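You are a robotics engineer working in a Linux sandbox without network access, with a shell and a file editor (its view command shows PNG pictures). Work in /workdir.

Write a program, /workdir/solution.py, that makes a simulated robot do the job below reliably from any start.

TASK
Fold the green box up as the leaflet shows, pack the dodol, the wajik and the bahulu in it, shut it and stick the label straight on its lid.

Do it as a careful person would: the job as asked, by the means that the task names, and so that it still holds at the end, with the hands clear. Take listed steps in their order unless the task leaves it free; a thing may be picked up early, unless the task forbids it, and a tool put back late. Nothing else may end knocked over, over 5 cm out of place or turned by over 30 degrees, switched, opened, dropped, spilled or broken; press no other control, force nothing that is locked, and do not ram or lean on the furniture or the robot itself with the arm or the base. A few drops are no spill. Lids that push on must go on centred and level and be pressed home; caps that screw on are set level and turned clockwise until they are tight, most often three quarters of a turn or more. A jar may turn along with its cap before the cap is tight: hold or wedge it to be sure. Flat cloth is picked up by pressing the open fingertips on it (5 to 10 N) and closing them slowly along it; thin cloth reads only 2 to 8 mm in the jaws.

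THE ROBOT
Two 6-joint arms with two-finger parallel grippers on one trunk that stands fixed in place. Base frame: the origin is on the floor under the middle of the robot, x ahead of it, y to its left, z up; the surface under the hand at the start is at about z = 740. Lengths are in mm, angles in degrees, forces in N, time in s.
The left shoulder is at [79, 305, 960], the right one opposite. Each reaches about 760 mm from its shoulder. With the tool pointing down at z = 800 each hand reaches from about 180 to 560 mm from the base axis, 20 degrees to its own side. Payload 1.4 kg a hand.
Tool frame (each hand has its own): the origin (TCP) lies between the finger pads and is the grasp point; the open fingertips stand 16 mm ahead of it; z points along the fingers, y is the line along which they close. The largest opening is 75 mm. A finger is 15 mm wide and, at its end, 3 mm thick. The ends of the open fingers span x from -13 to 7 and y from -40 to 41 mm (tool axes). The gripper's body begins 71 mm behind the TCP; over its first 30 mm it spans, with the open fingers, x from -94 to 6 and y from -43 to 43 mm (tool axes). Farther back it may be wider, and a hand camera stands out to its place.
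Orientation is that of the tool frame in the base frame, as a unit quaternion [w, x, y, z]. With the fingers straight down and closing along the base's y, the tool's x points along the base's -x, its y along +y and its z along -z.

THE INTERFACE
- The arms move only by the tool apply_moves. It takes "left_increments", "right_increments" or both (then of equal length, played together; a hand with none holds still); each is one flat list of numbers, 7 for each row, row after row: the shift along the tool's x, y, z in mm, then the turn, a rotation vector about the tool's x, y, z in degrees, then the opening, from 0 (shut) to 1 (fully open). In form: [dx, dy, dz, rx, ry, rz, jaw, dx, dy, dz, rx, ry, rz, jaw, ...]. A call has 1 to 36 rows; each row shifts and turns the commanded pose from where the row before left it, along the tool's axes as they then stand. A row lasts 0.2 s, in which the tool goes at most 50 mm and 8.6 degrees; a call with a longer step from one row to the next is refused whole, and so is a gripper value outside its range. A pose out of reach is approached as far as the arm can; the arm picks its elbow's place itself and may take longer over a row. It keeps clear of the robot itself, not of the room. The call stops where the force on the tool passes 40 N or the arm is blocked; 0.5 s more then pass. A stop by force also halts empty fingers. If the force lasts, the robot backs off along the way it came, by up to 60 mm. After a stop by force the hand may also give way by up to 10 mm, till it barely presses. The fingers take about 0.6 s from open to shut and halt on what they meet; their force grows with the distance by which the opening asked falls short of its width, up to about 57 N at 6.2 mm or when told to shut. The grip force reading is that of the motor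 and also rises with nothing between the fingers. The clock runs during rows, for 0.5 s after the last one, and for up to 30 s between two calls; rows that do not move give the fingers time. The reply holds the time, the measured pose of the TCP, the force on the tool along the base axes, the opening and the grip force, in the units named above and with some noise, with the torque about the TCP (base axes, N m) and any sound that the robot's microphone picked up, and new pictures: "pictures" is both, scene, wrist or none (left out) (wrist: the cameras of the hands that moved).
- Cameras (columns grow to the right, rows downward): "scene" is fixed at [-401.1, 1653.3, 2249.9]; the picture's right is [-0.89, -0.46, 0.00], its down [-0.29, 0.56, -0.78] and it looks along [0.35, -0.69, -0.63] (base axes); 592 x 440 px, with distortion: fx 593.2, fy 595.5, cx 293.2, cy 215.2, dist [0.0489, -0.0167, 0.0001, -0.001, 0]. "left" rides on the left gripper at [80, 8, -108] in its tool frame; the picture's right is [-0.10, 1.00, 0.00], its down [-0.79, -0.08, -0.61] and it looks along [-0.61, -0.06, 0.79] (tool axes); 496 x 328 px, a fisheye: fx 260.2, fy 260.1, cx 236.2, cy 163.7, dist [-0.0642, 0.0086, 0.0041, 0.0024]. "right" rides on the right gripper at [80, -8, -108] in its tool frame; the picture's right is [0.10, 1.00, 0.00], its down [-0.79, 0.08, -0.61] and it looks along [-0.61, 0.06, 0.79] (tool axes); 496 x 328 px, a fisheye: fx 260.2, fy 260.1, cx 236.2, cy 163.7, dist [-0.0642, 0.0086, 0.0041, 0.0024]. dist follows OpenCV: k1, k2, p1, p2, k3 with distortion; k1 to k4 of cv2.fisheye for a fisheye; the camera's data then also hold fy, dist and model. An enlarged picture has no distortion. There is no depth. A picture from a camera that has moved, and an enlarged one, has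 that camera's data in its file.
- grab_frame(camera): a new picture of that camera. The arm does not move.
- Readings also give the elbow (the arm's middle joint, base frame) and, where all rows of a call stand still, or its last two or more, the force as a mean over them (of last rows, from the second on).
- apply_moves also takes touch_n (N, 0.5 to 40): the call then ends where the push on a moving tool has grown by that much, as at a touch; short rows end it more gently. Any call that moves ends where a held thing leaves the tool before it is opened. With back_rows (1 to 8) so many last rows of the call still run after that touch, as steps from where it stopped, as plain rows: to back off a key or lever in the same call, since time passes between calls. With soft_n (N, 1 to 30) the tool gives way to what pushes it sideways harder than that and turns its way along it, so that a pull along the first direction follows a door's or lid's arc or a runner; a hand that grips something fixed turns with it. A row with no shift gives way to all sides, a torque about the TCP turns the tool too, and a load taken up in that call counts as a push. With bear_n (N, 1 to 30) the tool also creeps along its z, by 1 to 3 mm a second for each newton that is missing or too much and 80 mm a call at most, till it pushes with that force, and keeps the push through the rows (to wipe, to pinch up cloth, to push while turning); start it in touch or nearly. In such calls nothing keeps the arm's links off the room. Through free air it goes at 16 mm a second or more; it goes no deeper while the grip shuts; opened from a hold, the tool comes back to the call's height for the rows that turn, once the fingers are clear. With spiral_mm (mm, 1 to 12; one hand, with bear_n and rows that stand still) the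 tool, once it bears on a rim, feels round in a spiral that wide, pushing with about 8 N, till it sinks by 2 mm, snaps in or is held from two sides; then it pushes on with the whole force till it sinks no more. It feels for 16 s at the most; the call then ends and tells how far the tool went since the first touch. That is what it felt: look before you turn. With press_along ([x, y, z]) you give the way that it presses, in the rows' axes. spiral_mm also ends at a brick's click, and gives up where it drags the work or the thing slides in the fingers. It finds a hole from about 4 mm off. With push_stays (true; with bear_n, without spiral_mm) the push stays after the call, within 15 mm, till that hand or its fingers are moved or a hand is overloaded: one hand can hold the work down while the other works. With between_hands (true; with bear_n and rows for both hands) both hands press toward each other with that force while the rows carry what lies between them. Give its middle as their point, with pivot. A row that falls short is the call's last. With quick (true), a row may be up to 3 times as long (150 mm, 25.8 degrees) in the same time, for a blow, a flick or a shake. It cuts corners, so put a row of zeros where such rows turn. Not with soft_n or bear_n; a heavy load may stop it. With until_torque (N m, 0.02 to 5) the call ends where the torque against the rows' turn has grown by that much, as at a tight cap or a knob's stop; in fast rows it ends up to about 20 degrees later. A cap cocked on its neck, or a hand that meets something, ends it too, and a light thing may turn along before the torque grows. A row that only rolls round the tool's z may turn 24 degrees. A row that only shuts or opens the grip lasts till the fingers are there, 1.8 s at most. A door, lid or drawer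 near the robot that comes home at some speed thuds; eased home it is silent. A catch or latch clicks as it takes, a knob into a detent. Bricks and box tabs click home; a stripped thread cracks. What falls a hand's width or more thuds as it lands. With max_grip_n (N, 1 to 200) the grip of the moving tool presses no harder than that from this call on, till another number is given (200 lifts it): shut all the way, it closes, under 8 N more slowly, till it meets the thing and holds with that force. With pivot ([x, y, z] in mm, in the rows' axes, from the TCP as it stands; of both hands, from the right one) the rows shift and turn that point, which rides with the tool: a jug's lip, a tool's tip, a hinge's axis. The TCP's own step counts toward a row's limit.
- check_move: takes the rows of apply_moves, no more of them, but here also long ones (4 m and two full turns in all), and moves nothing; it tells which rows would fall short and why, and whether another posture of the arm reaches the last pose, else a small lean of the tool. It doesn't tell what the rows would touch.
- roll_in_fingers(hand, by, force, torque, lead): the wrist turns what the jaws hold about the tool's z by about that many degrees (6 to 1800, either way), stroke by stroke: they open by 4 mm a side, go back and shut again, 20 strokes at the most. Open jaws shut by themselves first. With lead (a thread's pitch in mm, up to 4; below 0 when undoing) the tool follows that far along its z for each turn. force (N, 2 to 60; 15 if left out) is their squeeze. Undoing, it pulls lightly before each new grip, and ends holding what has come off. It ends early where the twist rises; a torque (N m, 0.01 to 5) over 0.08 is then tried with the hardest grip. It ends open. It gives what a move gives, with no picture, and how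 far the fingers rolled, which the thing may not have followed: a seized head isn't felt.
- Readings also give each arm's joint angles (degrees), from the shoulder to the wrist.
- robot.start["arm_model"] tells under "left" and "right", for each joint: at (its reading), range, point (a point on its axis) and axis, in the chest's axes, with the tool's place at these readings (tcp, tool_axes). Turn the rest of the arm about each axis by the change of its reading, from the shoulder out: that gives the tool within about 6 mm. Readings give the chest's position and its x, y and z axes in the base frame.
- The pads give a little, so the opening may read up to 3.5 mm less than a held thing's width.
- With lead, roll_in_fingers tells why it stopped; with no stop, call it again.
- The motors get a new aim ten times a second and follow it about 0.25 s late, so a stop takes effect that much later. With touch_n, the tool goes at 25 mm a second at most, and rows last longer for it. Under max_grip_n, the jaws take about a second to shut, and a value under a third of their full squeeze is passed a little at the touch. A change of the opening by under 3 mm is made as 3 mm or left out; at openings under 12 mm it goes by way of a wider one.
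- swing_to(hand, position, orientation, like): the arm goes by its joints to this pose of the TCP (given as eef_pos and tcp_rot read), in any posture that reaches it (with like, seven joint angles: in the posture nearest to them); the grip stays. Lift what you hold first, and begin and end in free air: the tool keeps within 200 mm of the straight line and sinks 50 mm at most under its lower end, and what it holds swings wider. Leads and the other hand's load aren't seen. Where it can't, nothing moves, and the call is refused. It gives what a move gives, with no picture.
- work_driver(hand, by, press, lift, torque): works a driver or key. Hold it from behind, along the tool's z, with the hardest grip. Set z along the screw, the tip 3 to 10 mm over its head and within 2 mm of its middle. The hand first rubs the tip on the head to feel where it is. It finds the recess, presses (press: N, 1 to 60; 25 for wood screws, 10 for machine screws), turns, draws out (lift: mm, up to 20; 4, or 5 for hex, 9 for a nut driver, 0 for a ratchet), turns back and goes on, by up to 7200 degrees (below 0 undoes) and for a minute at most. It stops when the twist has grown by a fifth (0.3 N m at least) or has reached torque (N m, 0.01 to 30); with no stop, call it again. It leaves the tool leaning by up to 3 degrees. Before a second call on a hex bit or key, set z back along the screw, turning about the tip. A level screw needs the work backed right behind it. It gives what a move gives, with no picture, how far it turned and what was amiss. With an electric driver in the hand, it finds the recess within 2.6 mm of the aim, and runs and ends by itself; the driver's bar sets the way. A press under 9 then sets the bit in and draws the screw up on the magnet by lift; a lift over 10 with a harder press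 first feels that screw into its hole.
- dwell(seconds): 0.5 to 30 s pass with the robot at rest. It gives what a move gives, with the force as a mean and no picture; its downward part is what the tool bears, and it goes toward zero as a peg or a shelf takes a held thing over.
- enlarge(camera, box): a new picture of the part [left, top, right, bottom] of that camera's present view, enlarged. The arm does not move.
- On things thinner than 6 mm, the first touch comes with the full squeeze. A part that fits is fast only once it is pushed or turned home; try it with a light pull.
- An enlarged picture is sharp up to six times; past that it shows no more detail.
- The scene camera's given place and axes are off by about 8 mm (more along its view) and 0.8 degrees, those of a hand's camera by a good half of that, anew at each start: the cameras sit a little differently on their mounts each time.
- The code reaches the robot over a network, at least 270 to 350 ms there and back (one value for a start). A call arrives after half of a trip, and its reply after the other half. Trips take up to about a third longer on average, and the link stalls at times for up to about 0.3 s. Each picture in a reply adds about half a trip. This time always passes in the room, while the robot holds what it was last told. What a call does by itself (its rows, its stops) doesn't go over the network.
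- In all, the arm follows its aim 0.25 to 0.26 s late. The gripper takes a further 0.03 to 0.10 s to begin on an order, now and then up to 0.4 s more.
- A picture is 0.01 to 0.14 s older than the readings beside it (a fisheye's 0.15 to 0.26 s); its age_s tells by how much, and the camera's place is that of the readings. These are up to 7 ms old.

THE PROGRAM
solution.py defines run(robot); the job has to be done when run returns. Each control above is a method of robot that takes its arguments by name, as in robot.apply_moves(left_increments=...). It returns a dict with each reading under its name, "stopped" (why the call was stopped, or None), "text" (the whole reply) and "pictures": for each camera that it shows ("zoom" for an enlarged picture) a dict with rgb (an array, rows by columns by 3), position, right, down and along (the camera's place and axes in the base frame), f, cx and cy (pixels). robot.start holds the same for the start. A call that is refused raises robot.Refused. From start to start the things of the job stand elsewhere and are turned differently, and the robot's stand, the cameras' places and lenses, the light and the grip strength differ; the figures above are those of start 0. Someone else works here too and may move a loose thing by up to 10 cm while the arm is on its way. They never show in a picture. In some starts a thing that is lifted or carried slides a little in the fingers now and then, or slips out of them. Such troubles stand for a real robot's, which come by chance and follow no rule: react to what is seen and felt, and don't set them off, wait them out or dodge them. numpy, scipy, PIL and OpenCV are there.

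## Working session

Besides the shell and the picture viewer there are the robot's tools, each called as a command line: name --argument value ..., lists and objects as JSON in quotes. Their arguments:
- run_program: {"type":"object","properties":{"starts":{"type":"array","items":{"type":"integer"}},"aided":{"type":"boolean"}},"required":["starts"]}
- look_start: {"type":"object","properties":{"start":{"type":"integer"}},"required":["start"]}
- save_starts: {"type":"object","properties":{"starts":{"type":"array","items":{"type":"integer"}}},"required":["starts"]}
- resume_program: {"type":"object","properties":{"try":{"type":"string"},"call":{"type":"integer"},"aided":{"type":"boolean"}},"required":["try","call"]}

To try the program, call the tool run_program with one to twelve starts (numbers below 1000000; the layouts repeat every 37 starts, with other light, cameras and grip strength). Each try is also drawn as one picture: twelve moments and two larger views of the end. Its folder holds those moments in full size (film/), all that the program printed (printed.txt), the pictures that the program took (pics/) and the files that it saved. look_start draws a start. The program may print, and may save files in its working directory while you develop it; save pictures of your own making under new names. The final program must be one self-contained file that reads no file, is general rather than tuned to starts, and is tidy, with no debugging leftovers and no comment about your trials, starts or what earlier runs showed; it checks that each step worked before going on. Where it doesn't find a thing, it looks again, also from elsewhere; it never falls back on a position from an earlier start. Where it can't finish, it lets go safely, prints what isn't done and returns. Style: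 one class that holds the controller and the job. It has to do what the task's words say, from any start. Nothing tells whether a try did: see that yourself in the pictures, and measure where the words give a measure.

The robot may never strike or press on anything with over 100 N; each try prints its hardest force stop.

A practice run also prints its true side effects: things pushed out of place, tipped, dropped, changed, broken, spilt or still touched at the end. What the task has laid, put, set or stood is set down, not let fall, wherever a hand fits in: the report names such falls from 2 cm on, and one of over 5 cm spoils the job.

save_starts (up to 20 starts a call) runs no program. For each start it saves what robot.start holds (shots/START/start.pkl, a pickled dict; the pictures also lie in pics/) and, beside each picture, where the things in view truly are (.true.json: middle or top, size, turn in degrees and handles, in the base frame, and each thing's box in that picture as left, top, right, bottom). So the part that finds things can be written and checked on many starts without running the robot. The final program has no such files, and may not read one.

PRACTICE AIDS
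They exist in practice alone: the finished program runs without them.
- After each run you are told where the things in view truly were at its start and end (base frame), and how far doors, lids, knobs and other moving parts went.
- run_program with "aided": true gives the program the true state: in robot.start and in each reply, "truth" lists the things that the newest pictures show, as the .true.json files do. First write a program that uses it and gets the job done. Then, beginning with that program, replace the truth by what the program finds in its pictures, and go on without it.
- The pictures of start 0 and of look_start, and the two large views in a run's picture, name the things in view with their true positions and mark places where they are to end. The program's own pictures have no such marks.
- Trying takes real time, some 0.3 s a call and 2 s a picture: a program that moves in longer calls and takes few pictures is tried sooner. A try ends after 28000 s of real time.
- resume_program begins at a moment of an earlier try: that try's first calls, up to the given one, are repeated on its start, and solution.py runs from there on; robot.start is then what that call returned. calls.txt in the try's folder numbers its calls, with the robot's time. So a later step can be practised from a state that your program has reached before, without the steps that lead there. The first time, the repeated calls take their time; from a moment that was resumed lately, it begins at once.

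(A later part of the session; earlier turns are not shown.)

```bash
cd /workdir; python3 mont.py v/m.png 3 0.9 runs/047_start34/pics/376_left.png runs/047_start34/pics/381_left.png runs/047_start34/pics/567_left.png $(ls runs/047_start122/z07[3-5]*.png | tail -4) $(ls runs/047_start112/z034*.png | head -2); awk '/steps .* label/{f=1} f' runs/047_start122/out.txt | grep -v "  look" | cut -c1-200 | head -24; ls runs/047_start34/pics | grep png | sed -n '60,100p' | tr '\n' ' '
```

```text
steps 54 label
[731] near t=1850.7 | r tip[410.1  32.3  96.1] err[ 1.3 -2.1 -2.5] F[0.7 0.6 0.3] w44.0 g0 B364,102,741,-114,0 lfe=89.5 liw=100.8 llw=91.2 low=89.7 lwt=78.5 rbe=89.5 riw=94.1 row=89.6 rwt=85.2
[734] on t=1854.1 | r tip[402.6  33.3  75.4] err[2.9 0.5 3.2] F[ 3.7 -3.7 11.8] w43.7 g0 B364,102,741,-114,0 lfe=89.5 liw=100.8 llw=91.2 low=89.7 lwt=78.5 rbe=89.5 riw=94.1 row=89.6 rwt=85.2
[738] pinch t=1858.6 | r tip[399.6  35.4  79.2] err[-1.4  2.4  3.3] F[-1.   0.9 -0.2] w0.0 g43 B364,102,741,-114,0 lfe=89.5 liw=100.8 low=89.7 lwt=78.5 rbe=89.5 rfe=89.5 riw=94.1 row=89.6 rwt=85.2
[739] off t=1862.8 | r tip[416.9   7.  159.6] err[ 0.9 -0.1 -0.4] F[-0.1  0.2 -1.2] w0.0 g43 B364,102,741,-114,0 fw=89.2 lbe=89.5 lfe=89.5 liw=100.8 llw=91.2 low=89.7 lwt=78.5 rwt=85.2 tf=88.3
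=== lay the label by right t=1862.8 cost -26 along [-3.1  6.7 -6.7] box [ 360.1  102.2 -114.5] 
[744] near t=1871.2 | r tip[  1.6  -2.1 126. ] err[ 1.4  0.2 -0.5] F[-0.2 -0.1  1. ] w0.0 g43 B364,102,741,-114,0 bw=91.2 fw=89.2 llw=91.2 lwt=78.5 l=91.3 rfe=89.5 riw=94.1 rlw=91.0 rwt=85.2 tf=88.3
[747] down t=1877.2 | r tip[  2.3 -21.   66.4] err[ 2.1  0.2 -2.2] F[-0.5  0.2  1.7] w0.0 g43 B364,102,741,-114,0 bw=91.2 fw=89.2 llw=91.2 lwt=78.5 l=91.3 rfe=89.5 riw=94.1 rlw=91.0 rwt=85.2 tf=88.3
[749] leave t=1881.5 | r tip[  2.5 -63.2 131.9] err[ 2.7  1.  -3.7] F[ 0.4 -0.1 -0.7] w19.9 g0 B364,102,741,-114,0 fw=89.2 lfe=89.5 llw=91.2 lwt=78.5 l=91.3 rfe=89.5 riw=94.1 rlw=91.0 rwt=85.2 tf=88.3
steps 55 label
SNAG the label can't be found
steps 56 label
SNAG the label can't be found
steps 57 label
[883] near t=2049.4 | r tip[396.   53.7  95.3] err[ 1.9 -1.3 -3.3] F[0.3 0.4 1.2] w44.0 g0 B364,102,741,-114,0 lfe=89.5 liw=100.8 llw=91.2 low=89.7 lwt=78.5 rbe=89.5 riw=94.1 row=89.6 rwt=85.2
[886] on t=2052.6 | r tip[387.6  53.   76.1] err[ 2.8 -1.9  4. ] F[ 3.7 -4.8 14.2] w43.7 g0 B364,102,741,-114,0 lfe=89.5 low=89.7 lwt=78.5 rbe=89.5 rfe=89.5 riw=94.1 rlw=91.0 row=89.6 rwt=85.2
[890] pinch t=2057.2 | r tip[391.3  42.3  77.9] err[  5.2 -12.6   2. ] F[ 0.2 -1.6  5.8] w0.0 g46 B364,102,741,-114,0 lfe=89.5 low=89.7 lwt=78.5 rbe=89.5 rfe=89.5 riw=94.1 rlw=91.0 row=89.6 rwt=85.2
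[891] off t=2061.4 | r tip[396.6  26.1 159.9] err[ 0.2 -0.8 -0.1] F[ 0.2 -0.4 -1.7] w0.0 g46 B364,102,741,-114,0 lfe=89.5 liw=100.8 llw=91.2 low=89.7 lwt=78.5 rbe=89.5 riw=94.1 row=89.6 rwt=85.2
=== lay the label by right t=2061.4 cost -24 along [-3.1  6.7 -6.7] box [ 358.6  101.9 -115. ] 
[896] near t=2069.2 | r tip[  0.3  -0.7 126.1] err[ 0.9  0.7 -0.7] F[-0.9  0.1  1.1] w0.0 g46 B364,102,741,-114,0 bw=91.2 fw=89.2 llw=91.2 lwt=78.5 l=91.3 rfe=89.5 riw=94.1 rlw=91.0 rwt=85.2 tf=88.3
[899] down t=2075.2 | r tip[ -0.1 -19.6  66.1] err[ 0.5  0.7 -2.7] F[0.5 0.3 2.5] w0.0 g46 B364,102,741,-114,0 bw=91.2 fw=89.2 llw=91.2 lwt=78.5 l=91.3 rfe=89.5 riw=94.1 rlw=91.0 rwt=85.2 tf=88.3
[901] leave t=2079.5 | r tip[  1.  -61.6 132.4] err[ 1.6  1.8 -3.4] F[-0.8 -0.2 -0.2] w19.9 g0 B364,102,741,-114,0 fw=89.2 lfe=89.5 llw=91.2 lwt=78.5 l=91.3 rfe=89.5 riw=94.1 rlw=91.0 rwt=85.2 tf=88.3
steps 58 label
SNAG the label can't be found
290_left.png 295_left.png 302_left.png 307_right.png 318_right.png 323_left.png 333_left.png 338_left.png 342_left.png 345_right.png 358_right.png 361_right.png 373_right.png 376_left.png 381_left.png 385_left.png 391_zoom.png 397_zoom.png 399_left.png 403_left.png 407_left.png 410_left.png 414_left.png 417_left.png 427_left.png 431_left.png 434_left.png 437_left.png 440_left.png 443_left.png 446_left.png 450_left.png 453_left.png 457_left.png 460_left.png 463_left.png 466_left.png 469_left.png 472_left.png 475_left.png 478_left.png 
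```

View /workdir/v/m.png

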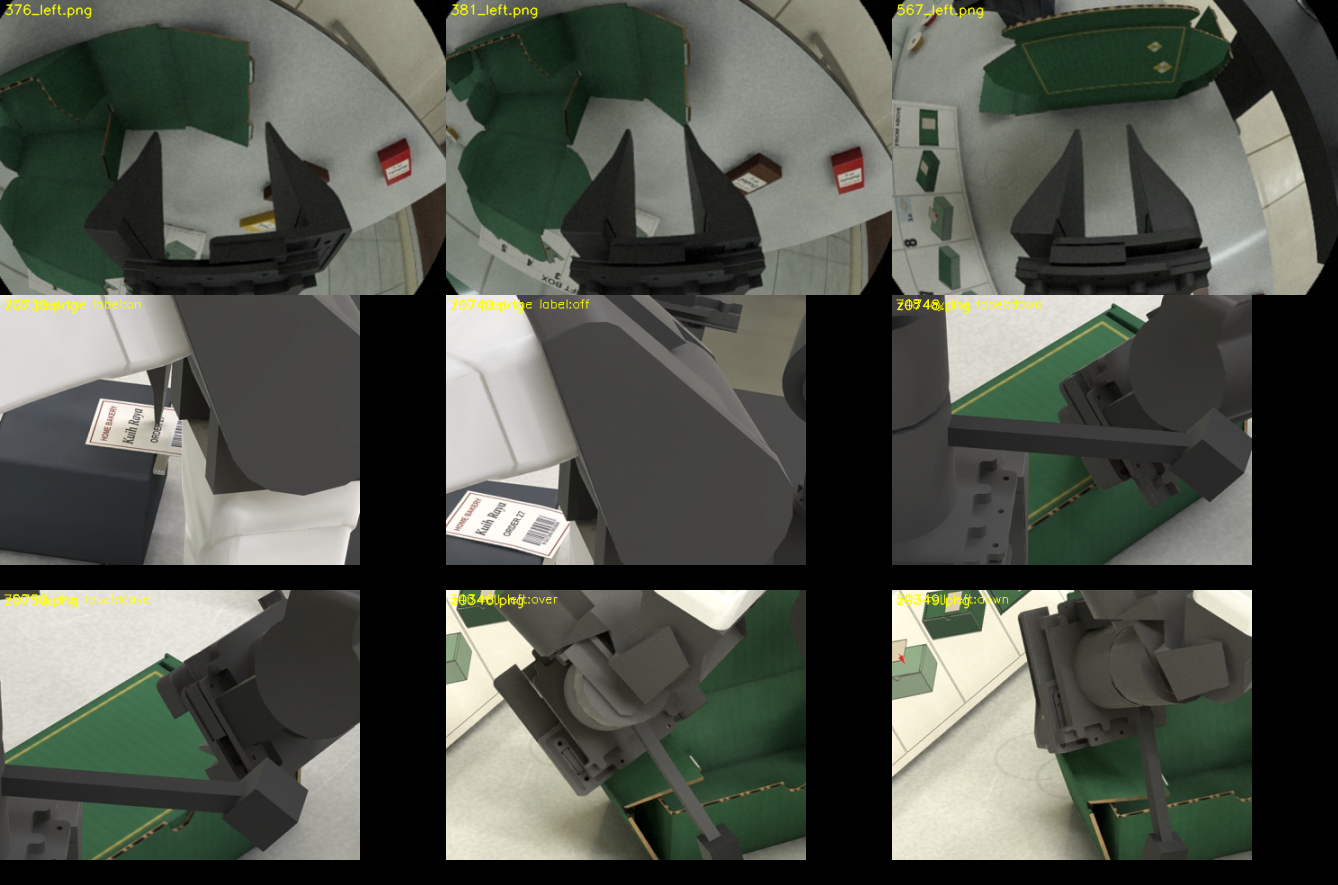

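```bash
cd /workdir && ls && wc -l src/*.py && cat mk.sh && cat src/60_work.py
```

```text
an1.py
an10.py
an11.py
an12.py
an2.py
an20.py
an21.py
an22.py
an23.py
an24.py
an25.py
an26.py
an27.py
an28.py
an29.py
an3.py
an30.py
an31.py
an32.py
an4.py
an40.py
an41.py
an47.py
an5.py
an6.py
an7.py
an8.py
an9.py
an9.txt
bgdry.sh
blk.py
cal9.pkl
ck.sh
ckl.py
cl.sh
diag.py
dr.sh
dry.py
e1.py
e10.py
e11.py
e2.py
e3.py
e4.py
e5.py
e50.py
e51.py
e52.py
e53.py
e6.py
e60.py
e61.py
e62.py
e63.py
e7.py
e70.py
e71.py
e72.py
e73.py
e8.py
e9.py
ed.py
ex
feas.py
fl.sh
lay.py
lib0.py
lib1.py
m1.py
m2.py
m3.py
m4.py
m5.py
m6.py
m6b.py
m7.py
m8.py
many.sh
maps.py
maps2.py
mk.sh
mont.py
pics
pst.py
runs
sh.sh
shl.sh
shots
sim
sm.sh
smoke.py
solution.py
sq.sh
src
src_027
src_040
src_042
src_044
src_045
src_046
src_047
src_old026
src_pre_e2
st.sh
start0
stat.py
t1.py
t2.py
t3.py
t4.py
t5.py
t50.py
t51.py
t52.py
t53.py
t54.py
t55.py
t6.py
t7.py
t75.py
t8.py
t85.py
t86.py
tl.sh
v
vis0.py
vw.py
why.py
   158 src/00_head.py
   124 src/01_const.py
   314 src/10_arm.py
   181 src/15_room.py
   458 src/20_vision.py
   178 src/25_things.py
   320 src/30_plan.py
   500 src/40_fold.py
   587 src/50_pack.py
    66 src/60_work.py
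     4 src/99_run.py
  2890 total
#!/bin/bash
# mk.sh [experiment]: builds solution.py
cd /workdir
if [ -z "$1" ]; then cat src/*.py > solution.py; elif [ $1 = x2 ]; then cat src/[0-8]*.py ex/dev.py ex/x2.py ex/res.py > solution.py; else cat src/[0-8]*.py ex/dev.py ex/x2.py ex/res.py ex/$1.py > solution.py; fi
python3 -m pyflakes solution.py 2>/dev/null; python3 -c "import ast;ast.parse(open('solution.py').read())"

    # ---------------------------------------------------------------- the job

    def get_bearings(self):
        """Learns the errors of both arms from the flat blank, and finds the table's edge and the things."""
        views = [self.prepare(h, self.robot.start["pictures"][h]) for h in HANDS]
        for view in views:
            self.fit_mount(view)
            self.look(view.hand, view)
        for h in HANDS:
            self.park(OTHER[h])
            views += self.calibrate(h, 9)
            colours = np.vstack([view.rgb[::6, ::6].reshape(-1, 3) for view in views if view.hand == h])
            self.arms[h].white = np.median(colours[colours.min(1) > np.percentile(colours.min(1), 60)], 0)
        self.table_edge = self.find_table_edge(views)
        self.note_leaflet()
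        for view in views:
            self.notice(view)
            if view.hand == "right" and "label" not in self.things:
                self.note_label(view)
        self.seek_label()
        for name in SWEETS:
            if name not in self.things:
                self.seek(name)
        self.note_leaflet()

    def note_leaflet(self):
        """Keeps the arms from the back of the table, where the leaflet stands, except where things are known to lie."""
        back = max(self.table_edge + 460, carry(self.box, self.edges.points)[:, 0].max())
        ys = [place[1, 3] for _, place in self.things.values() if place[0, 3] > back - 110]
        left, right = min([y - 85 for y in ys if y > 0] + [600]), max([y + 85 for y in ys if y < 0] + [-600])
        self.obstacles["leaflet"] = (planar(back, 0, 0) @ pose(spin(Y, 20)), np.array([0, right, 0]), np.array([200, left, 300]))

    def persist(self, lack, one_try, tries):
        """Repeats a stage until it finds that it is done. After any mishap it lets go and looks at the box again."""
        for _ in range(tries):
            try:
                if one_try():
                    return
            except Exception as mishap:
                with suppress(Exception):
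                    self.recover(mishap)
                    self.inspect("left", {})
            if self.reply["t"] > PATIENCE or self.unseen > 4:
                break
        raise Snag(lack)

    def work(self):
        try:
            self.get_bearings()
            self.persist("the box is not folded", self.fold_tray, 75)
            for name in SWEETS:
                self.persist(f"the {name} is not packed", lambda: self.pack(name), 12)
            with suppress(Snag):
                self.persist("the sweets lie apart", self.close_ranks, 7)
            self.persist("the lid is not shut", self.shut_lid, 20)
            self.persist("the label is not on the lid", self.stick_label, 14)
            self.persist("the lid has not stayed shut", self.shut_lid, 3)
            print("done")
        except Snag as snag:
            print("not done:", snag)
        for h in HANDS:
            with suppress(Snag):
                self.arms[h].load = 0
                self.travel(h, shift(0, 0, 60) @ self.arms[h].goal, OPEN)
                self.park(h)
```

```bash
cd /workdir && cat src/20_vision.py
```

```text
    # ---------------------------------------------------------------- the box's shape

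    def build_blank(self):
        """The panels, and points along their cut edges and creases."""
        table = dict(MIDDLE_PANELS)
        for h in HANDS:
            for name, (parent, crease, outline) in SIDE_PANELS.items():
                table[f"{h} {name}"] = (f"{h} {parent}" if parent in SIDE_PANELS else parent, -SIDE[h] * X, crease,
                                        (np.array(outline) * (-SIDE[h], 1))[::-SIDE[h]])
        floor = np.array([(-1, -1), (1, -1), (1, 1), (-1, 1)]) * (FLOOR_X, FLOOR_Y)
        self.panels = {"floor": SimpleNamespace(parent=None, outline=floor, line=["floor"])}
        for name, (parent, way, crease, outline) in table.items():
            self.panels[name] = SimpleNamespace(
                parent=parent, way=way, hinge=way * crease + Z * HALF_CARD, axis=np.cross(way, Z),
                outline=np.array(outline, float), line=self.panels[parent].line + [name])
        names = list(self.panels)
        lines = [("floor", "floor", (np.array(SLOT) * (sx, sy))[::sx * sy]) for sx in (1, -1) for sy in (1, -1)]
        for name, panel in self.panels.items():
            hull = cv2.convexHull(panel.outline.astype(np.float32))[:, 0]
            panel.normals = unit(np.roll(hull, -1, 0) - hull) @ [[0, -1], [1, 0]]
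            panel.limits = dot(panel.normals, hull)
            panel.length = norm(panel.outline[0] - panel.outline[-1])
            if panel.parent:
                lines += [(name, name, panel.outline[[-1, 0]]), (panel.parent, name, panel.outline[[0, -1]])]
            if panel.parent and name not in ("back", "lid"):
                lines.append((name, "floor", panel.outline))
        rows = []
        for name, crease, line in lines:
            points, ways = dotted(line, 5.0)
            for point, way in zip(points, ways):
                inside = [p for p in self.panels.values() if p.parent == name and crease == "floor"
                          and abs(point @ p.way[:2] - p.hinge @ p.way) < 2.5]
                if not inside or name == "floor":
                    rows.append((*point, way[1], -way[0], names.index(name), names.index(crease)))
        rows = np.array(rows)
        self.edges = SimpleNamespace(points=np.c_[rows[:, :2], np.full(len(rows), HALF_CARD)],
                                     normals=np.c_[rows[:, 2:4], np.zeros(len(rows))],
                                     panel=rows[:, 4].astype(int), crease=rows[:, 5].astype(int))
        self.moved_by = np.array([[other in panel.line[1:] for other in names] for panel in self.panels.values()])

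    def folded(self, angles=None):
        """Each panel's motion from the flat blank to its place at these crease angles."""
        angles = {**self.angles, **(angles or {})}
        poses = {"floor": np.eye(4)}
        for name, panel in list(self.panels.items())[1:]:
            poses[name] = poses[panel.parent] @ swing(panel.hinge, panel.axis, angles[name])
        return poses

    @property
    def box(self):
        return planar(*self.box_places[-1])

    def hidden(self, eye, points, poses, balls=(np.zeros((0, 3)), 0)):
        """Which points (box frame) the box itself or an arm hides from the eye."""
        sights = points - eye
        length = norm(sights)
        out = np.zeros(len(points), bool)
        for panel, place in zip(self.panels.values(), poses):
            place = shift(SWEET * Z) if self.packed and not panel.parent else place
            start, ways = carry(inv(place), eye), sights @ place[:3, :3]
            t = (HALF_CARD - start[2]) / np.where(abs(ways[:, 2]) < 1e-6, 1e-6, ways[:, 2])
            hits = start[:2] + ways[:, :2] * t[:, None]
            out |= (t > 0) & ((1 - t) * length > 1.5) & (hits @ panel.normals.T < panel.limits + 0.5).all(1)
        centres, radii = balls[0] - eye, balls[1]
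        far = norm(centres)
        along = (sights / length[:, None]) @ centres.T
        near = far ** 2 - along ** 2 < (radii + 1.5 + 0.02 * far) ** 2
        return out | (near & (along > 0) & (along < length[:, None] + radii) & (far > 40)).any(1)

    def edge_points(self, eye, angles):
        """The edges of the faces that are turned toward the eye, in the box frame."""
        poses = np.array(list(self.folded(angles).values()))
        e, own = self.edges, poses[self.edges.panel]
        middle = (own[:, :3, :3] @ e.points[..., None])[..., 0] + own[:, :3, 3]
        outward, up = (own[:, :3, :3] @ e.normals[..., None])[..., 0], own[:, :3, 2]
        facing = dot(unit(eye - middle), up)
        fold = np.array([{**self.angles, **angles}[name] for name in self.panels])[e.crease]
        side = np.sign(facing)
        mitre = np.clip(-side * np.tan(np.radians(fold) / 2), -2, 0.6)
        points = middle + HALF_CARD * (up * side[:, None] + outward * mitre[:, None])
        usable = (abs(facing) > 0.15) & ((e.crease == 0) | (fold > 25))
        return points, outward, up, usable, poses

    # ---------------------------------------------------------------- seeing the box

    def shoot(self, h):
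        """A new view of a hand's camera. The things that it shows are noted."""
        self.reply = {**self.reply, **self.robot.grab_frame(camera=h)}
        view = self.prepare(h, self.reply["pictures"][h])
        view.found = {} if self.arms[h].white is None else self.notice(view)
        return view

    def prepare(self, h, camera):
        """A picture with what the fitting needs: where the arms are in it, and the part that they leave free."""
        rgb = cv2.GaussianBlur(camera["rgb"].astype(np.float32), (0, 0), 0.6)
        view = SimpleNamespace(hand=h, camera=camera, rgb=rgb, green=rgb[..., 1] - rgb[..., 0], light=rgb.mean(2),
                               q=self.joints(h), free=np.ones(rgb.shape[:2], np.uint8))
        view.balls = carry(inv(self.eye(view)), np.vstack([self.true_balls(k, self.joints(k), self.width(k)) for k in HANDS]))
        for centre, radius, pixel in zip(view.balls, np.tile(self.radii, 2), project(camera, view.balls)):
            if norm(centre) > 40 and centre[2] > 0:
                size = camera["f"] * np.arcsin(min(0.99, (radius + 3) / norm(centre))) + 3
                cv2.circle(view.free, tuple(pixel.astype(int)), int(size), 0, -1)
        (red, green, blue), free = np.moveaxis(rgb, -1, 0), view.free > 0
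        view.card = (green > 1.25 * red + 4) & (green > 1.08 * blue + 3) & free
        view.bare = (rgb.min(2) > 0.8 * rgb.max(2)) & (view.light > 0.5 * np.percentile(view.light, 90)) & free
        view.rays = rays(camera, np.stack(choices(range(2, rgb.shape[0], 5), range(2, rgb.shape[1], 5))[::-1], -1))
        return view

    def eye(self, view, learnt=None):
        """The true pose of the camera that took a view."""
        a = self.arms[view.hand]
        learnt = a.learnt if learnt is None else learnt
        return self.true_pose(a, view.q, learnt) @ a.mount @ motion(learnt[12:18])

    def find_edges(self, view, eye, angles, reach):
        """Looks across each visible edge of the model for the edge in the picture."""
        points, outward, up, usable, poses = self.edge_points(eye[:3, 3], angles)
        local = inv(eye)
        pixels = project(view.camera, carry(local, points))
        height, width = view.light.shape
        usable &= (abs(pixels - (width / 2, height / 2)) < (width / 2 - 4, height / 2 - 4)).all(1)
        usable &= unit(carry(local, points))[:, 2] > 0.55
        index = np.flatnonzero(usable)
        index = index[~self.hidden(eye[:3, 3], points[index], poses, (carry(eye, view.balls), np.tile(self.radii, 2)))]
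        points, outward, pixels = points[index], outward[index], pixels[index]
        across = unit(project(view.camera, carry(local, points + np.cross(up[index], outward))) - pixels)[:, ::-1] * (1, -1)
        across *= np.sign(dot(project(view.camera, carry(local, points + outward)) - pixels, across))[:, None]
        offsets = np.arange(-reach - 3.5, reach + 3.6, 0.5)
        line = pixels[:, None] + across[:, None] * offsets[:, None]
        green, light = sample(view.green, line), sample(view.light, line)
        inside, beyond = green[:, :-10], green[:, 10:]
        is_green = inside > 0.17 * light[:, :-10] + 3
        colour = (green[:, 3:-7] - green[:, 7:-3]) / np.maximum(inside, 8)
        shade = abs(light[:, 3:-7] - light[:, 7:-3]) / (light[:, :-10] + light[:, 10:] + 10) * 2
        on_green = beyond > 0.17 * light[:, 10:] + 3
        if angles.get("lid", self.angles["lid"]) > 12:
            shade = np.minimum(shade, abs(light[:, :-10] - light[:, 10:]) / (light[:, :-10] + light[:, 10:] + 10) * 2)
        else:
            on_green &= np.minimum(green[:, 7:-3], green[:, 8:-2]) > 0.15 * light[:, 7:-3]
        found, strength = peak(is_green * np.where(on_green, np.minimum(shade * 1.5, shade * 0.3 + 0.2), colour),
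                               offsets[5:-5], reach)
        return SimpleNamespace(index=index, points=points, across=across, target=pixels + across * found[:, None],
                               off=found, strength=strength, poses=poses)

    def stray(self, view, eye, angles):
        """How much card a view shows outside the model's silhouette, and how much bare table inside it."""
        card, bare = view.card[2::5, 2::5], view.bare[2::5, 2::5]
        points = eye[:3, 3] + 900 * view.rays @ eye[:3, :3].T
        covered, floor = (np.uint8(self.hidden(eye[:3, 3], points, poses)).reshape(card.shape)
                          for poses in (self.folded(angles).values(), [np.eye(4)]))
        near, inside = (cv2.morphologyEx(covered, way, np.ones((3, 3), np.uint8)) > 0 for way in (cv2.MORPH_DILATE, cv2.MORPH_ERODE))
        blobs = cv2.connectedComponents(np.uint8(card))[1]
        return (card & ~near & np.isin(blobs, blobs[inside])).sum() + (bare & inside & (floor == 0)).sum()

    def fit_box(self, view, eye, guess, spread, reaches):
        """Fits the camera's pose (box frame) and the creases to a view.

        spread: how far the box (shift, yaw) and the camera (turn, shift) may be off.
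        """
        names, free = list(self.panels), self.unsure
        columns = [names.index(name) for name in free]
        prior = np.r_[spread[0], spread[0], spread[1], [spread[2]] * 3, [spread[3]] * 3, list(free.values())] ** -2.0
        x, start = np.zeros(len(prior)), eye

        def state():
            return (inv(planar(*x[:3], 0)) @ start @ motion(x[3:9]),
                    {name: guess.get(name, self.angles[name]) + d for name, d in zip(free, x[9:])})

        for reach in reaches:
            eye, angles = state()
            e = self.find_edges(view, eye, angles, reach)
            good = e.strength > 0.14
            index, points, across, off = e.index[good], e.points[good], e.across[good], e.off[good]
            local = carry(inv(eye), points)
            slope = np.stack([dot(project(view.camera, local + d * 0.1) - project(view.camera, local), across) * 10
                              for d in np.eye(3)], -1)
            in_box = slope @ eye[:3, :3].T
            parts = [in_box[:, :2], np.radians(np.cross(points, in_box)[:, 2:]),
                     -np.radians(np.cross(local, slope)), -slope]
            for name, column in zip(free, columns):
                panel, place = self.panels[name], e.poses[column]
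                parts.append((np.radians(np.cross(points - carry(place, panel.hinge), in_box) @ (place[:3, :3] @ panel.axis))
                              * self.moved_by[self.edges.panel[index], column])[:, None])
            jacobian, change = np.hstack(parts), np.zeros(len(x))
            trust = np.clip(e.strength[good] / 0.5, 0.25, 1) ** 2 * np.where(self.edges.crease[index] > 0, 0.3, 1)
            for scale in (reach, reach / 2, reach / 3, reach / 4, reach / 4):
                weight = trust / (1 + ((off - jacobian @ change) / scale) ** 2) ** 2 / max(1, reach / 2) ** 2
                normal, pull = jacobian.T @ (jacobian * weight[:, None]), jacobian.T @ (weight * off)
                change = np.linalg.solve(normal + np.diag(prior), pull - prior * x)
            x = x + change
        eye, angles = state()
        normal, pull = normal[3:, 3:], pull[3:] - normal[3:] @ change
        creases = np.linalg.inv(normal[6:, 6:] + np.diag(prior[9:]))
        hit = np.zeros(len(e.index), bool)
        hit[good] = abs(off - jacobian @ change) < 1.3
        doubt = np.diag(np.linalg.inv(jacobian.T @ (jacobian * weight[:, None]) + np.diag(prior))) ** 0.5
        stray = self.stray(view, eye, angles)
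        return SimpleNamespace(
            eye=eye, guess=guess, angles=angles, stray=stray, doubt=dict(zip(free, doubt[9:])),
            carried={name: hit[self.moved_by[self.edges.panel[e.index], k]] for k, name in enumerate(names)},
            hits=hit.sum(), share=hit.mean() if len(hit) else 0.0, score=hit.sum() - 0.7 * ((~hit).sum() + stray),
            seen={name: hit[(self.edges.panel[e.index] == k) & (self.edges.crease[e.index] == 0)] for k, name in enumerate(names)},
            normal=normal[:6, :6] - normal[:6, 6:] @ creases @ normal[6:, :6],
            pull=pull[:6] - normal[:6, 6:] @ creases @ (pull[6:] - prior[9:] * x[9:]))

    def scan(self, view, fit, name):
        """Tries a crease at all its angles, and fits the box anew with the best one."""
        def score(angle):
            e = self.find_edges(view, fit.eye, {**fit.angles, name: angle}, 3)
            return (1.7 * (e.strength > 0.14) * np.exp(-(e.off / 2.2) ** 2) - 0.7).sum() - 0.7 * self.stray(view, fit.eye, {**fit.angles, name: angle})

        best = max(range(-24, 94, 3) if name == "lid" else range(-45, 115, 3), key=score)
        new = self.fit_box(view, fit.eye, {**fit.angles, name: best}, (3, 1, 0.5, 2), (4, 3, 2, 2))
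        plain = new.seen[name].sum() > max(9, 0.6 * len(new.seen[name])) or new.stray < fit.stray * 0.7 - 8
        return new if plain and new.score > fit.score + 8 else fit

    # ---------------------------------------------------------------- learning the arms

    def fit_mount(self, view):
        """Finds how the camera sits on the open hand, from the fingers' outline."""
        h = view.hand
        a = self.arms[h]
        points, ways = (np.vstack(v) * (1, SIDE[h], 1) for v in zip(*(dotted(np.array(line, float), 2.5)
                                                                     for line in GRIPPER_OUTLINE)))
        image = view.rgb[..., 1]
        dark = np.median(image[-38:-13, 170:330])
        x, prior = np.zeros(6), ARM_SPREAD[12:18] ** -2.0

        def pixels(x, ahead=0.0):
            return project(view.camera, carry(inv(a.mount @ motion(x)), points + ways * ahead))

        for reach in (24, 18, 12, 8, 4, 2, 2):
            here = pixels(x)
            across = unit(pixels(x, 0.2) - here)[:, ::-1] * (SIDE[h], -SIDE[h])
            offsets = np.arange(-reach - 4, reach + 4.1, 0.5)
            line = sample(image, here[:, None] + across[:, None] * offsets[:, None])
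            off, strength = peak((line[:, 8:-4] - line[:, 4:-8]) * (line[:, :-12] < dark * 1.6)
                                 * (line[:, 12:] > 1.35 * line[:, :-12]), offsets[6:-6], reach)
            jacobian = np.stack([dot(pixels(x + d * 0.01) - here, across) * 100 for d in np.eye(6)], -1)
            change = np.zeros(6)
            for scale in (reach, reach / 2, reach / 4, reach / 4):
                weight = (strength > 12) / (1 + ((off - jacobian @ change) / scale) ** 2) ** 2 / max(1, reach / 2) ** 2
                normal = jacobian.T @ (jacobian * weight[:, None]) + np.diag(prior)
                change = np.linalg.solve(normal, jacobian.T @ (weight * off) - prior * x)
            x = x + change
        if (weight > 0.5).mean() < 0.55:
            return False
        a.mean[12:18] = a.learnt[12:18] = x
        a.weight[12:18, 12:18] = np.linalg.inv(np.linalg.inv(normal) + np.diag([0.05] * 3 + [0.3] * 3) ** 2)
        return True

    def look_errors(self, looks):
        """How far the model is off at some looks of one hand, its slopes, and the unknowns that these belong to."""
        h, size = looks[0].hand, len(ARM_MEAN)
        many = SimpleNamespace(hand=h, **{k: np.array([getattr(look, k) for look in looks])
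                                          for k in ("q", "eye", "place")})
        places = np.array(self.box_places)[many.place]

        def error(d):
            return six(inv(planar(*(places + d[size:]).T) @ many.eye) @ self.eye(many, self.arms[h].learnt + d[:size]))

        off = error(np.zeros(size + 3))
        slopes = np.stack([(error(d * 0.01) - off) * 100 for d in np.eye(size + 3)], -1)
        return off, slopes, [np.r_[np.arange(size) + HANDS.index(h) * size, 2 * size + 3 * k + np.arange(3)]
                             for k in many.place]

    def remember(self, view, fit):
        """Keeps what a fit tells about the camera's pose over the box, and learns from it."""
        soften = np.linalg.inv(np.eye(6) + fit.normal * LOOK_NOISE ** 2)
        look = SimpleNamespace(hand=view.hand, q=view.q, eye=fit.eye, place=len(self.box_places) - 1,
                               normal=soften @ fit.normal, pull=soften @ fit.pull)
        if self.looks and not self.touched:
            off, slope, index = (v[0] for v in self.look_errors([look]))
            noise = np.linalg.inv(look.normal + 1e-4 * np.eye(6))
            off = off - noise @ look.pull
            self.touched = off @ np.linalg.solve(slope @ self.doubt[np.ix_(index, index)] @ slope.T + noise, off) > 60
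        if self.touched:
            place = self.eye(view) @ inv(fit.eye)
            self.box_places.append(np.r_[place[:2, 3], heading(place)])
            look.place, self.touched = look.place + 1, False
        self.looks.append(look)
        self.adjust()

    def adjust(self, rounds=2):
        """Finds the arms' errors and the box's places that agree best with all the looks."""
        size = len(ARM_MEAN)
        for _ in range(rounds):
            normal = np.diag(np.r_[np.zeros(2 * size), np.full(3 * len(self.box_places), 1e-3)])
            pull = np.zeros(len(normal))
            for i, (h, a) in enumerate(self.arms.items()):
                own = np.arange(size) + i * size
                normal[np.ix_(own, own)] += a.weight
                pull[own] -= a.weight @ (a.learnt - a.mean)
                looks = [look for look in self.looks if look.hand == h]
                for look, off, slope, index in zip(looks, *self.look_errors(looks)) if looks else ():
                    force = look.pull - look.normal @ off
                    look.misfit = force @ np.linalg.solve(look.normal + 1e-3 * np.eye(6), force)
                    trust = 1 / (1 + look.misfit / 40) if len(looks) > 4 else 1
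                    normal[np.ix_(index, index)] += trust * slope.T @ look.normal @ slope
                    pull[index] += trust * slope.T @ force
            change = np.linalg.solve(normal, pull)
            for i, a in enumerate(self.arms.values()):
                a.learnt = a.learnt + change[i * size:(i + 1) * size]
            self.box_places = list(self.box_places + change[2 * size:].reshape(-1, 3))
        self.doubt = np.linalg.inv(normal)
        for a in self.arms.values():
            a.goal = self.true_pose(a, a.q, a.learnt)

    def look(self, h, view=None, guesses=({},)):
        """Looks at the box and updates its place and its creases. Returns the fit if the box was seen."""
        view, fits = view or self.shoot(h), []
        known = sum(look.hand == h for look in self.looks) > 4
        fine, wide = (6, 4, 3, 2, 2), (20, 16, 12, 8, 5, 3, 2, 2)

        def starts():
            if known:
                yield self.box, guesses, (3, 1, 0.5, 2), fine if len(guesses) == 1 else wide[2:]
            if self.box_places:
                yield self.box, guesses, (15, 4, 0.7, 3) if known else (20, 5, 4, 20), wide
            for guess in guesses[:2]:
                for place in [] if any(fit.share > 0.6 for fit in fits) else self.spot_box(view, guess):
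                    yield place, [guess], (20, 6, 0.7, 3) if known else (25, 6, 4, 20), wide

        for place, shapes, spread, reaches in starts():
            fits += [self.fit_box(view, inv(place) @ self.eye(view), guess, spread, reaches) for guess in shapes]
            if self.box_places and any(fit.share > 0.7 and fit.stray < 25 for fit in fits):
                break
        fit = max(fits, key=lambda fit: fit.score, default=None)
        if fit and known and 0.45 < fit.share < 0.87 and self.angles["back"] > 40:
            fits = [self.fit_box(view, shift(aside) @ fit.eye, shape, (3, 1, 0.5, 2), fine[1:])
                    for aside in (8 * X, -8 * X, 6 * Y, -6 * Y) for shape in [fit.angles, fit.guess][:1 + (fit.angles["lid"] > 12)]]
            fit = max(fit, *fits, key=lambda fit: fit.score)
        for name, doubt in self.unsure.items() if fit and known else ():
            hits, share = (fit.carried[name], 0.7) if fit.stray > 20 else (fit.seen[name], 0.5 * (doubt > 2))
            if "top" not in name and hits.sum() < share * len(hits) - 2:
                fit = self.scan(view, fit, name)
        if fit is None or fit.hits < 50 or fit.share < 0.45:
            return None
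        for name, doubt in fit.doubt.items():
            self.angles[name], self.unsure[name] = fit.angles[name], min(self.unsure[name], max(1.5 * doubt, 1.0))
        self.remember(view, fit)
        return fit

    def vantages(self, h, target, far=(190, 290), count=500, tilt=32, high=0.27):
        """Free poses in which a hand's camera looks down on a point, and how far the arm has to go for each."""
        a = self.arms[h]
        turns = (spin(self.random.uniform(-tilt, tilt, (count, 3)) * (1, 1, 0), 1.0)
                 @ spin(Z, self.random.uniform(-180, 180, count)) @ spin(Y, 180))
        goals = placed(turns, target, carry(a.mount, unit((0, -high, 1)) * self.random.uniform(*far, (count, 1))))
        q, spare = self.motor_angles(h, goals)
        goals, q = goals[spare > 5], q[spare > 5]
        body = self.body(h, q, OPEN)
        good = np.minimum(self.room(body), self.gap(body[:, 1], self.box_slabs())) > 14
        good &= goals[:, 2, 3] > TABLE + 45
        return goals[good], norm((q[good] - a.q) * (2, 2, 1.5, 1, 1, 0.7))

    def in_sight(self, h, goal, points, poses):
        """Which points (box frame) the camera of an open hand would see from a pose."""
        eye = inv(self.box) @ goal @ self.arms[h].mount
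        local = carry(inv(eye), points)
        seen = (abs(project(self.robot.start["pictures"][h], local) - (248, 150)) < (230, 140)).all(1) & (local[:, 2] > 0)
        hand = self.hand_balls(h, inv(self.box) @ goal, OPEN), self.radii[:len(self.hand)]
        seen[seen] = ~self.hidden(eye[:3, 3], points[seen], poses, hand)
        return seen

    def insight(self, h, goal, names):
        """How well a hand's camera would see, from a pose, the worst of some creases and the box as a whole."""
        eye = inv(self.box) @ goal @ self.arms[h].mount
        points, outward, up, usable, poses = self.edge_points(eye[:3, 3], {})
        usable[usable] = self.in_sight(h, goal, points[usable], poses)
        ways = points - eye[:3, 3]
        across = unit(np.cross(np.cross(up, outward), ways)) / norm(ways)[:, None]
        seen = [usable.sum() / 130]
        for name in names:
            k, panel = list(self.panels).index(name), self.panels[name]
            moves = np.cross(poses[k, :3, :3] @ panel.axis, points - carry(poses[k], panel.hinge))
            seen.append(norm(dot(moves, across) * usable * self.moved_by[self.edges.panel, k]) / 0.6)
        return min(*seen, 1.2)

    def inspect(self, h, after, disturbed=(), mishaps=()):
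        """Finds out how the creases stand that a step should have brought to these angles."""
        after = {name: angle for name, angle in after.items() if name in self.unsure}
        before = {name: self.angles[name] for name in after}
        guesses = [{name: before[name] + (after[name] - before[name]) * t for name in after} for t in (1, 0, 0.55, 1.25)]
        guesses[2:] = mishaps or guesses[2:]
        self.angles.update(after)
        self.unsure.update({name: max(self.unsure[name], 2.5) for name in self.unsure if abs(self.angles[name]) > 8})
        names = [name for name in after if "top" not in name]
        doubts = {**dict.fromkeys(disturbed, 7.0), **dict.fromkeys(after, 3.0), **dict.fromkeys(names, 12.0)}
        self.unsure.update({name: doubt for name, doubt in doubts.items() if name in self.unsure})
        middle = np.mean([carry(self.folded()[name], [*self.panels[name].outline.mean(0), 0]) for name in ["floor", *names]], 0)
        for attempt in range(9):
            hand = h if attempt % 3 < 2 else OTHER[h]
            if attempt or self.insight(hand, self.arms[hand].goal, names) < 0.7:
                goals, far = self.vantages(hand, carry(self.box, middle), (190, 290) if attempt < 2 else (250, 380))
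                near = np.argsort(far + (far < 35 * bool(attempt)) * 500)[:30]
                if not len(near):
                    continue
                best = max(near, key=lambda k: self.insight(hand, goals[k], names) - far[k] / 400 + self.random.uniform(0, 0.1))
                with suppress(Snag):
                    self.reach(hand, goals[best], OPEN)
            fit = self.look(hand, guesses=guesses if after else ({},))
            if fit and fit.stray < 25 + 10 * attempt and all(
                    fit.doubt[name] < 4 + 5 * ("inner" in name) and fit.seen[name].sum() >= 0.4 * len(fit.seen[name]) for name in names):
                self.unseen = 0
                return
            self.unsure.update(dict.fromkeys(names, 12.0))
        self.unseen += 1

    def calibrate(self, h, count):
        """Looks at the flat blank from postures that differ widely. Returns the views."""
        a, n, views = self.arms[h], 3000, []
        tips = np.c_[self.random.uniform(220, 470, n), self.box[1, 3] + self.random.uniform(-240, 240, n),
                     TABLE + self.random.uniform(95, 190, n)]
        goals = pose(spin(np.c_[self.random.uniform(-42, 42, (n, 2)), np.zeros(n)], 1.0)
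                     @ spin(Z, self.random.uniform(-180, 180, n)) @ spin(Y, 180.0), tips)
        q, spare = self.motor_angles(h, goals)
        goals, q = goals[spare > 8], q[spare > 8]
        local = carry(inv(goals @ a.mount) @ self.box, self.edges.points[::6])
        pixels = project(self.robot.start["pictures"][h], local)
        good = (((pixels > 10) & (pixels < (485, 230))).all(-1) & (local[..., 2] > 0)).mean(-1) > 0.55
        body = self.body(h, q[good], OPEN)
        good[good] = np.minimum(self.room(body), self.apart(body, self.stance(OTHER[h]))) > 25
        goals, q = goals[good], q[good] * (2, 2, 1.5, 1, 1, 0.5)
        chosen = [norm(q - q.mean(0)).argmax()]
        while len(chosen) < min(count, len(q)):
            chosen.append(norm(q[:, None] - q[chosen]).min(1).argmax())
        while chosen:
            nearest = min(chosen, key=lambda k: norm(q[k] - a.q * (2, 2, 1.5, 1, 1, 0.5)))
            chosen.remove(nearest)
            with suppress(Snag):
                self.travel(h, goals[nearest], OPEN)
                views.append(self.shoot(h))
                self.look(h, views[-1])
        return views

    def spot_box(self, view, angles):
        """Poses at which the box, as it is folded, covers the green of a view."""
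        evidence = np.where(view.card, 1.0, -1.0) * view.free
        grid = np.stack(choices(np.arange(-225, 230, 25.0), np.arange(-105, 280, 25.0), [HALF_CARD]), -1)
        points = np.vstack([carry(fold, grid[(grid[:, :2] @ panel.normals.T < panel.limits).all(1)])
                            for panel, fold in zip(self.panels.values(), self.folded(angles).values())])
        known = len(self.looks) > 8
        middle, spread = (self.box_places[-1], np.array([130, 130, 35])) if known else ((380, 0, 0), np.array([250, 330, 180]))
        places = middle + spread * self.random.uniform(-1, 1, (3000 if known else 9000, 3))
        for size in (24, 16, 10, 6, 4):
            local = carry(inv(self.eye(view)) @ planar(*places.T), points)
            pixels = project(view.camera, local).astype(np.float32)
            scores = (cv2.remap(evidence, pixels[..., 0], pixels[..., 1], cv2.INTER_NEAREST) * (local[..., 2] > 0)).sum(1)
            best = []
            while len(best) < 4 and scores.max() > 15:
                best.append(places[scores.argmax()])
                scores[norm(wrap((places - best[-1]) * (0.25, 0.25, 1))) < 18] = 0
            if not best:
                return []
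            places = np.vstack([best, np.repeat(best, 250, 0) + self.random.normal(0, size, (250 * len(best), 3)) * (1, 1, 0.4)])
        return [planar(*place) for place in best]
```

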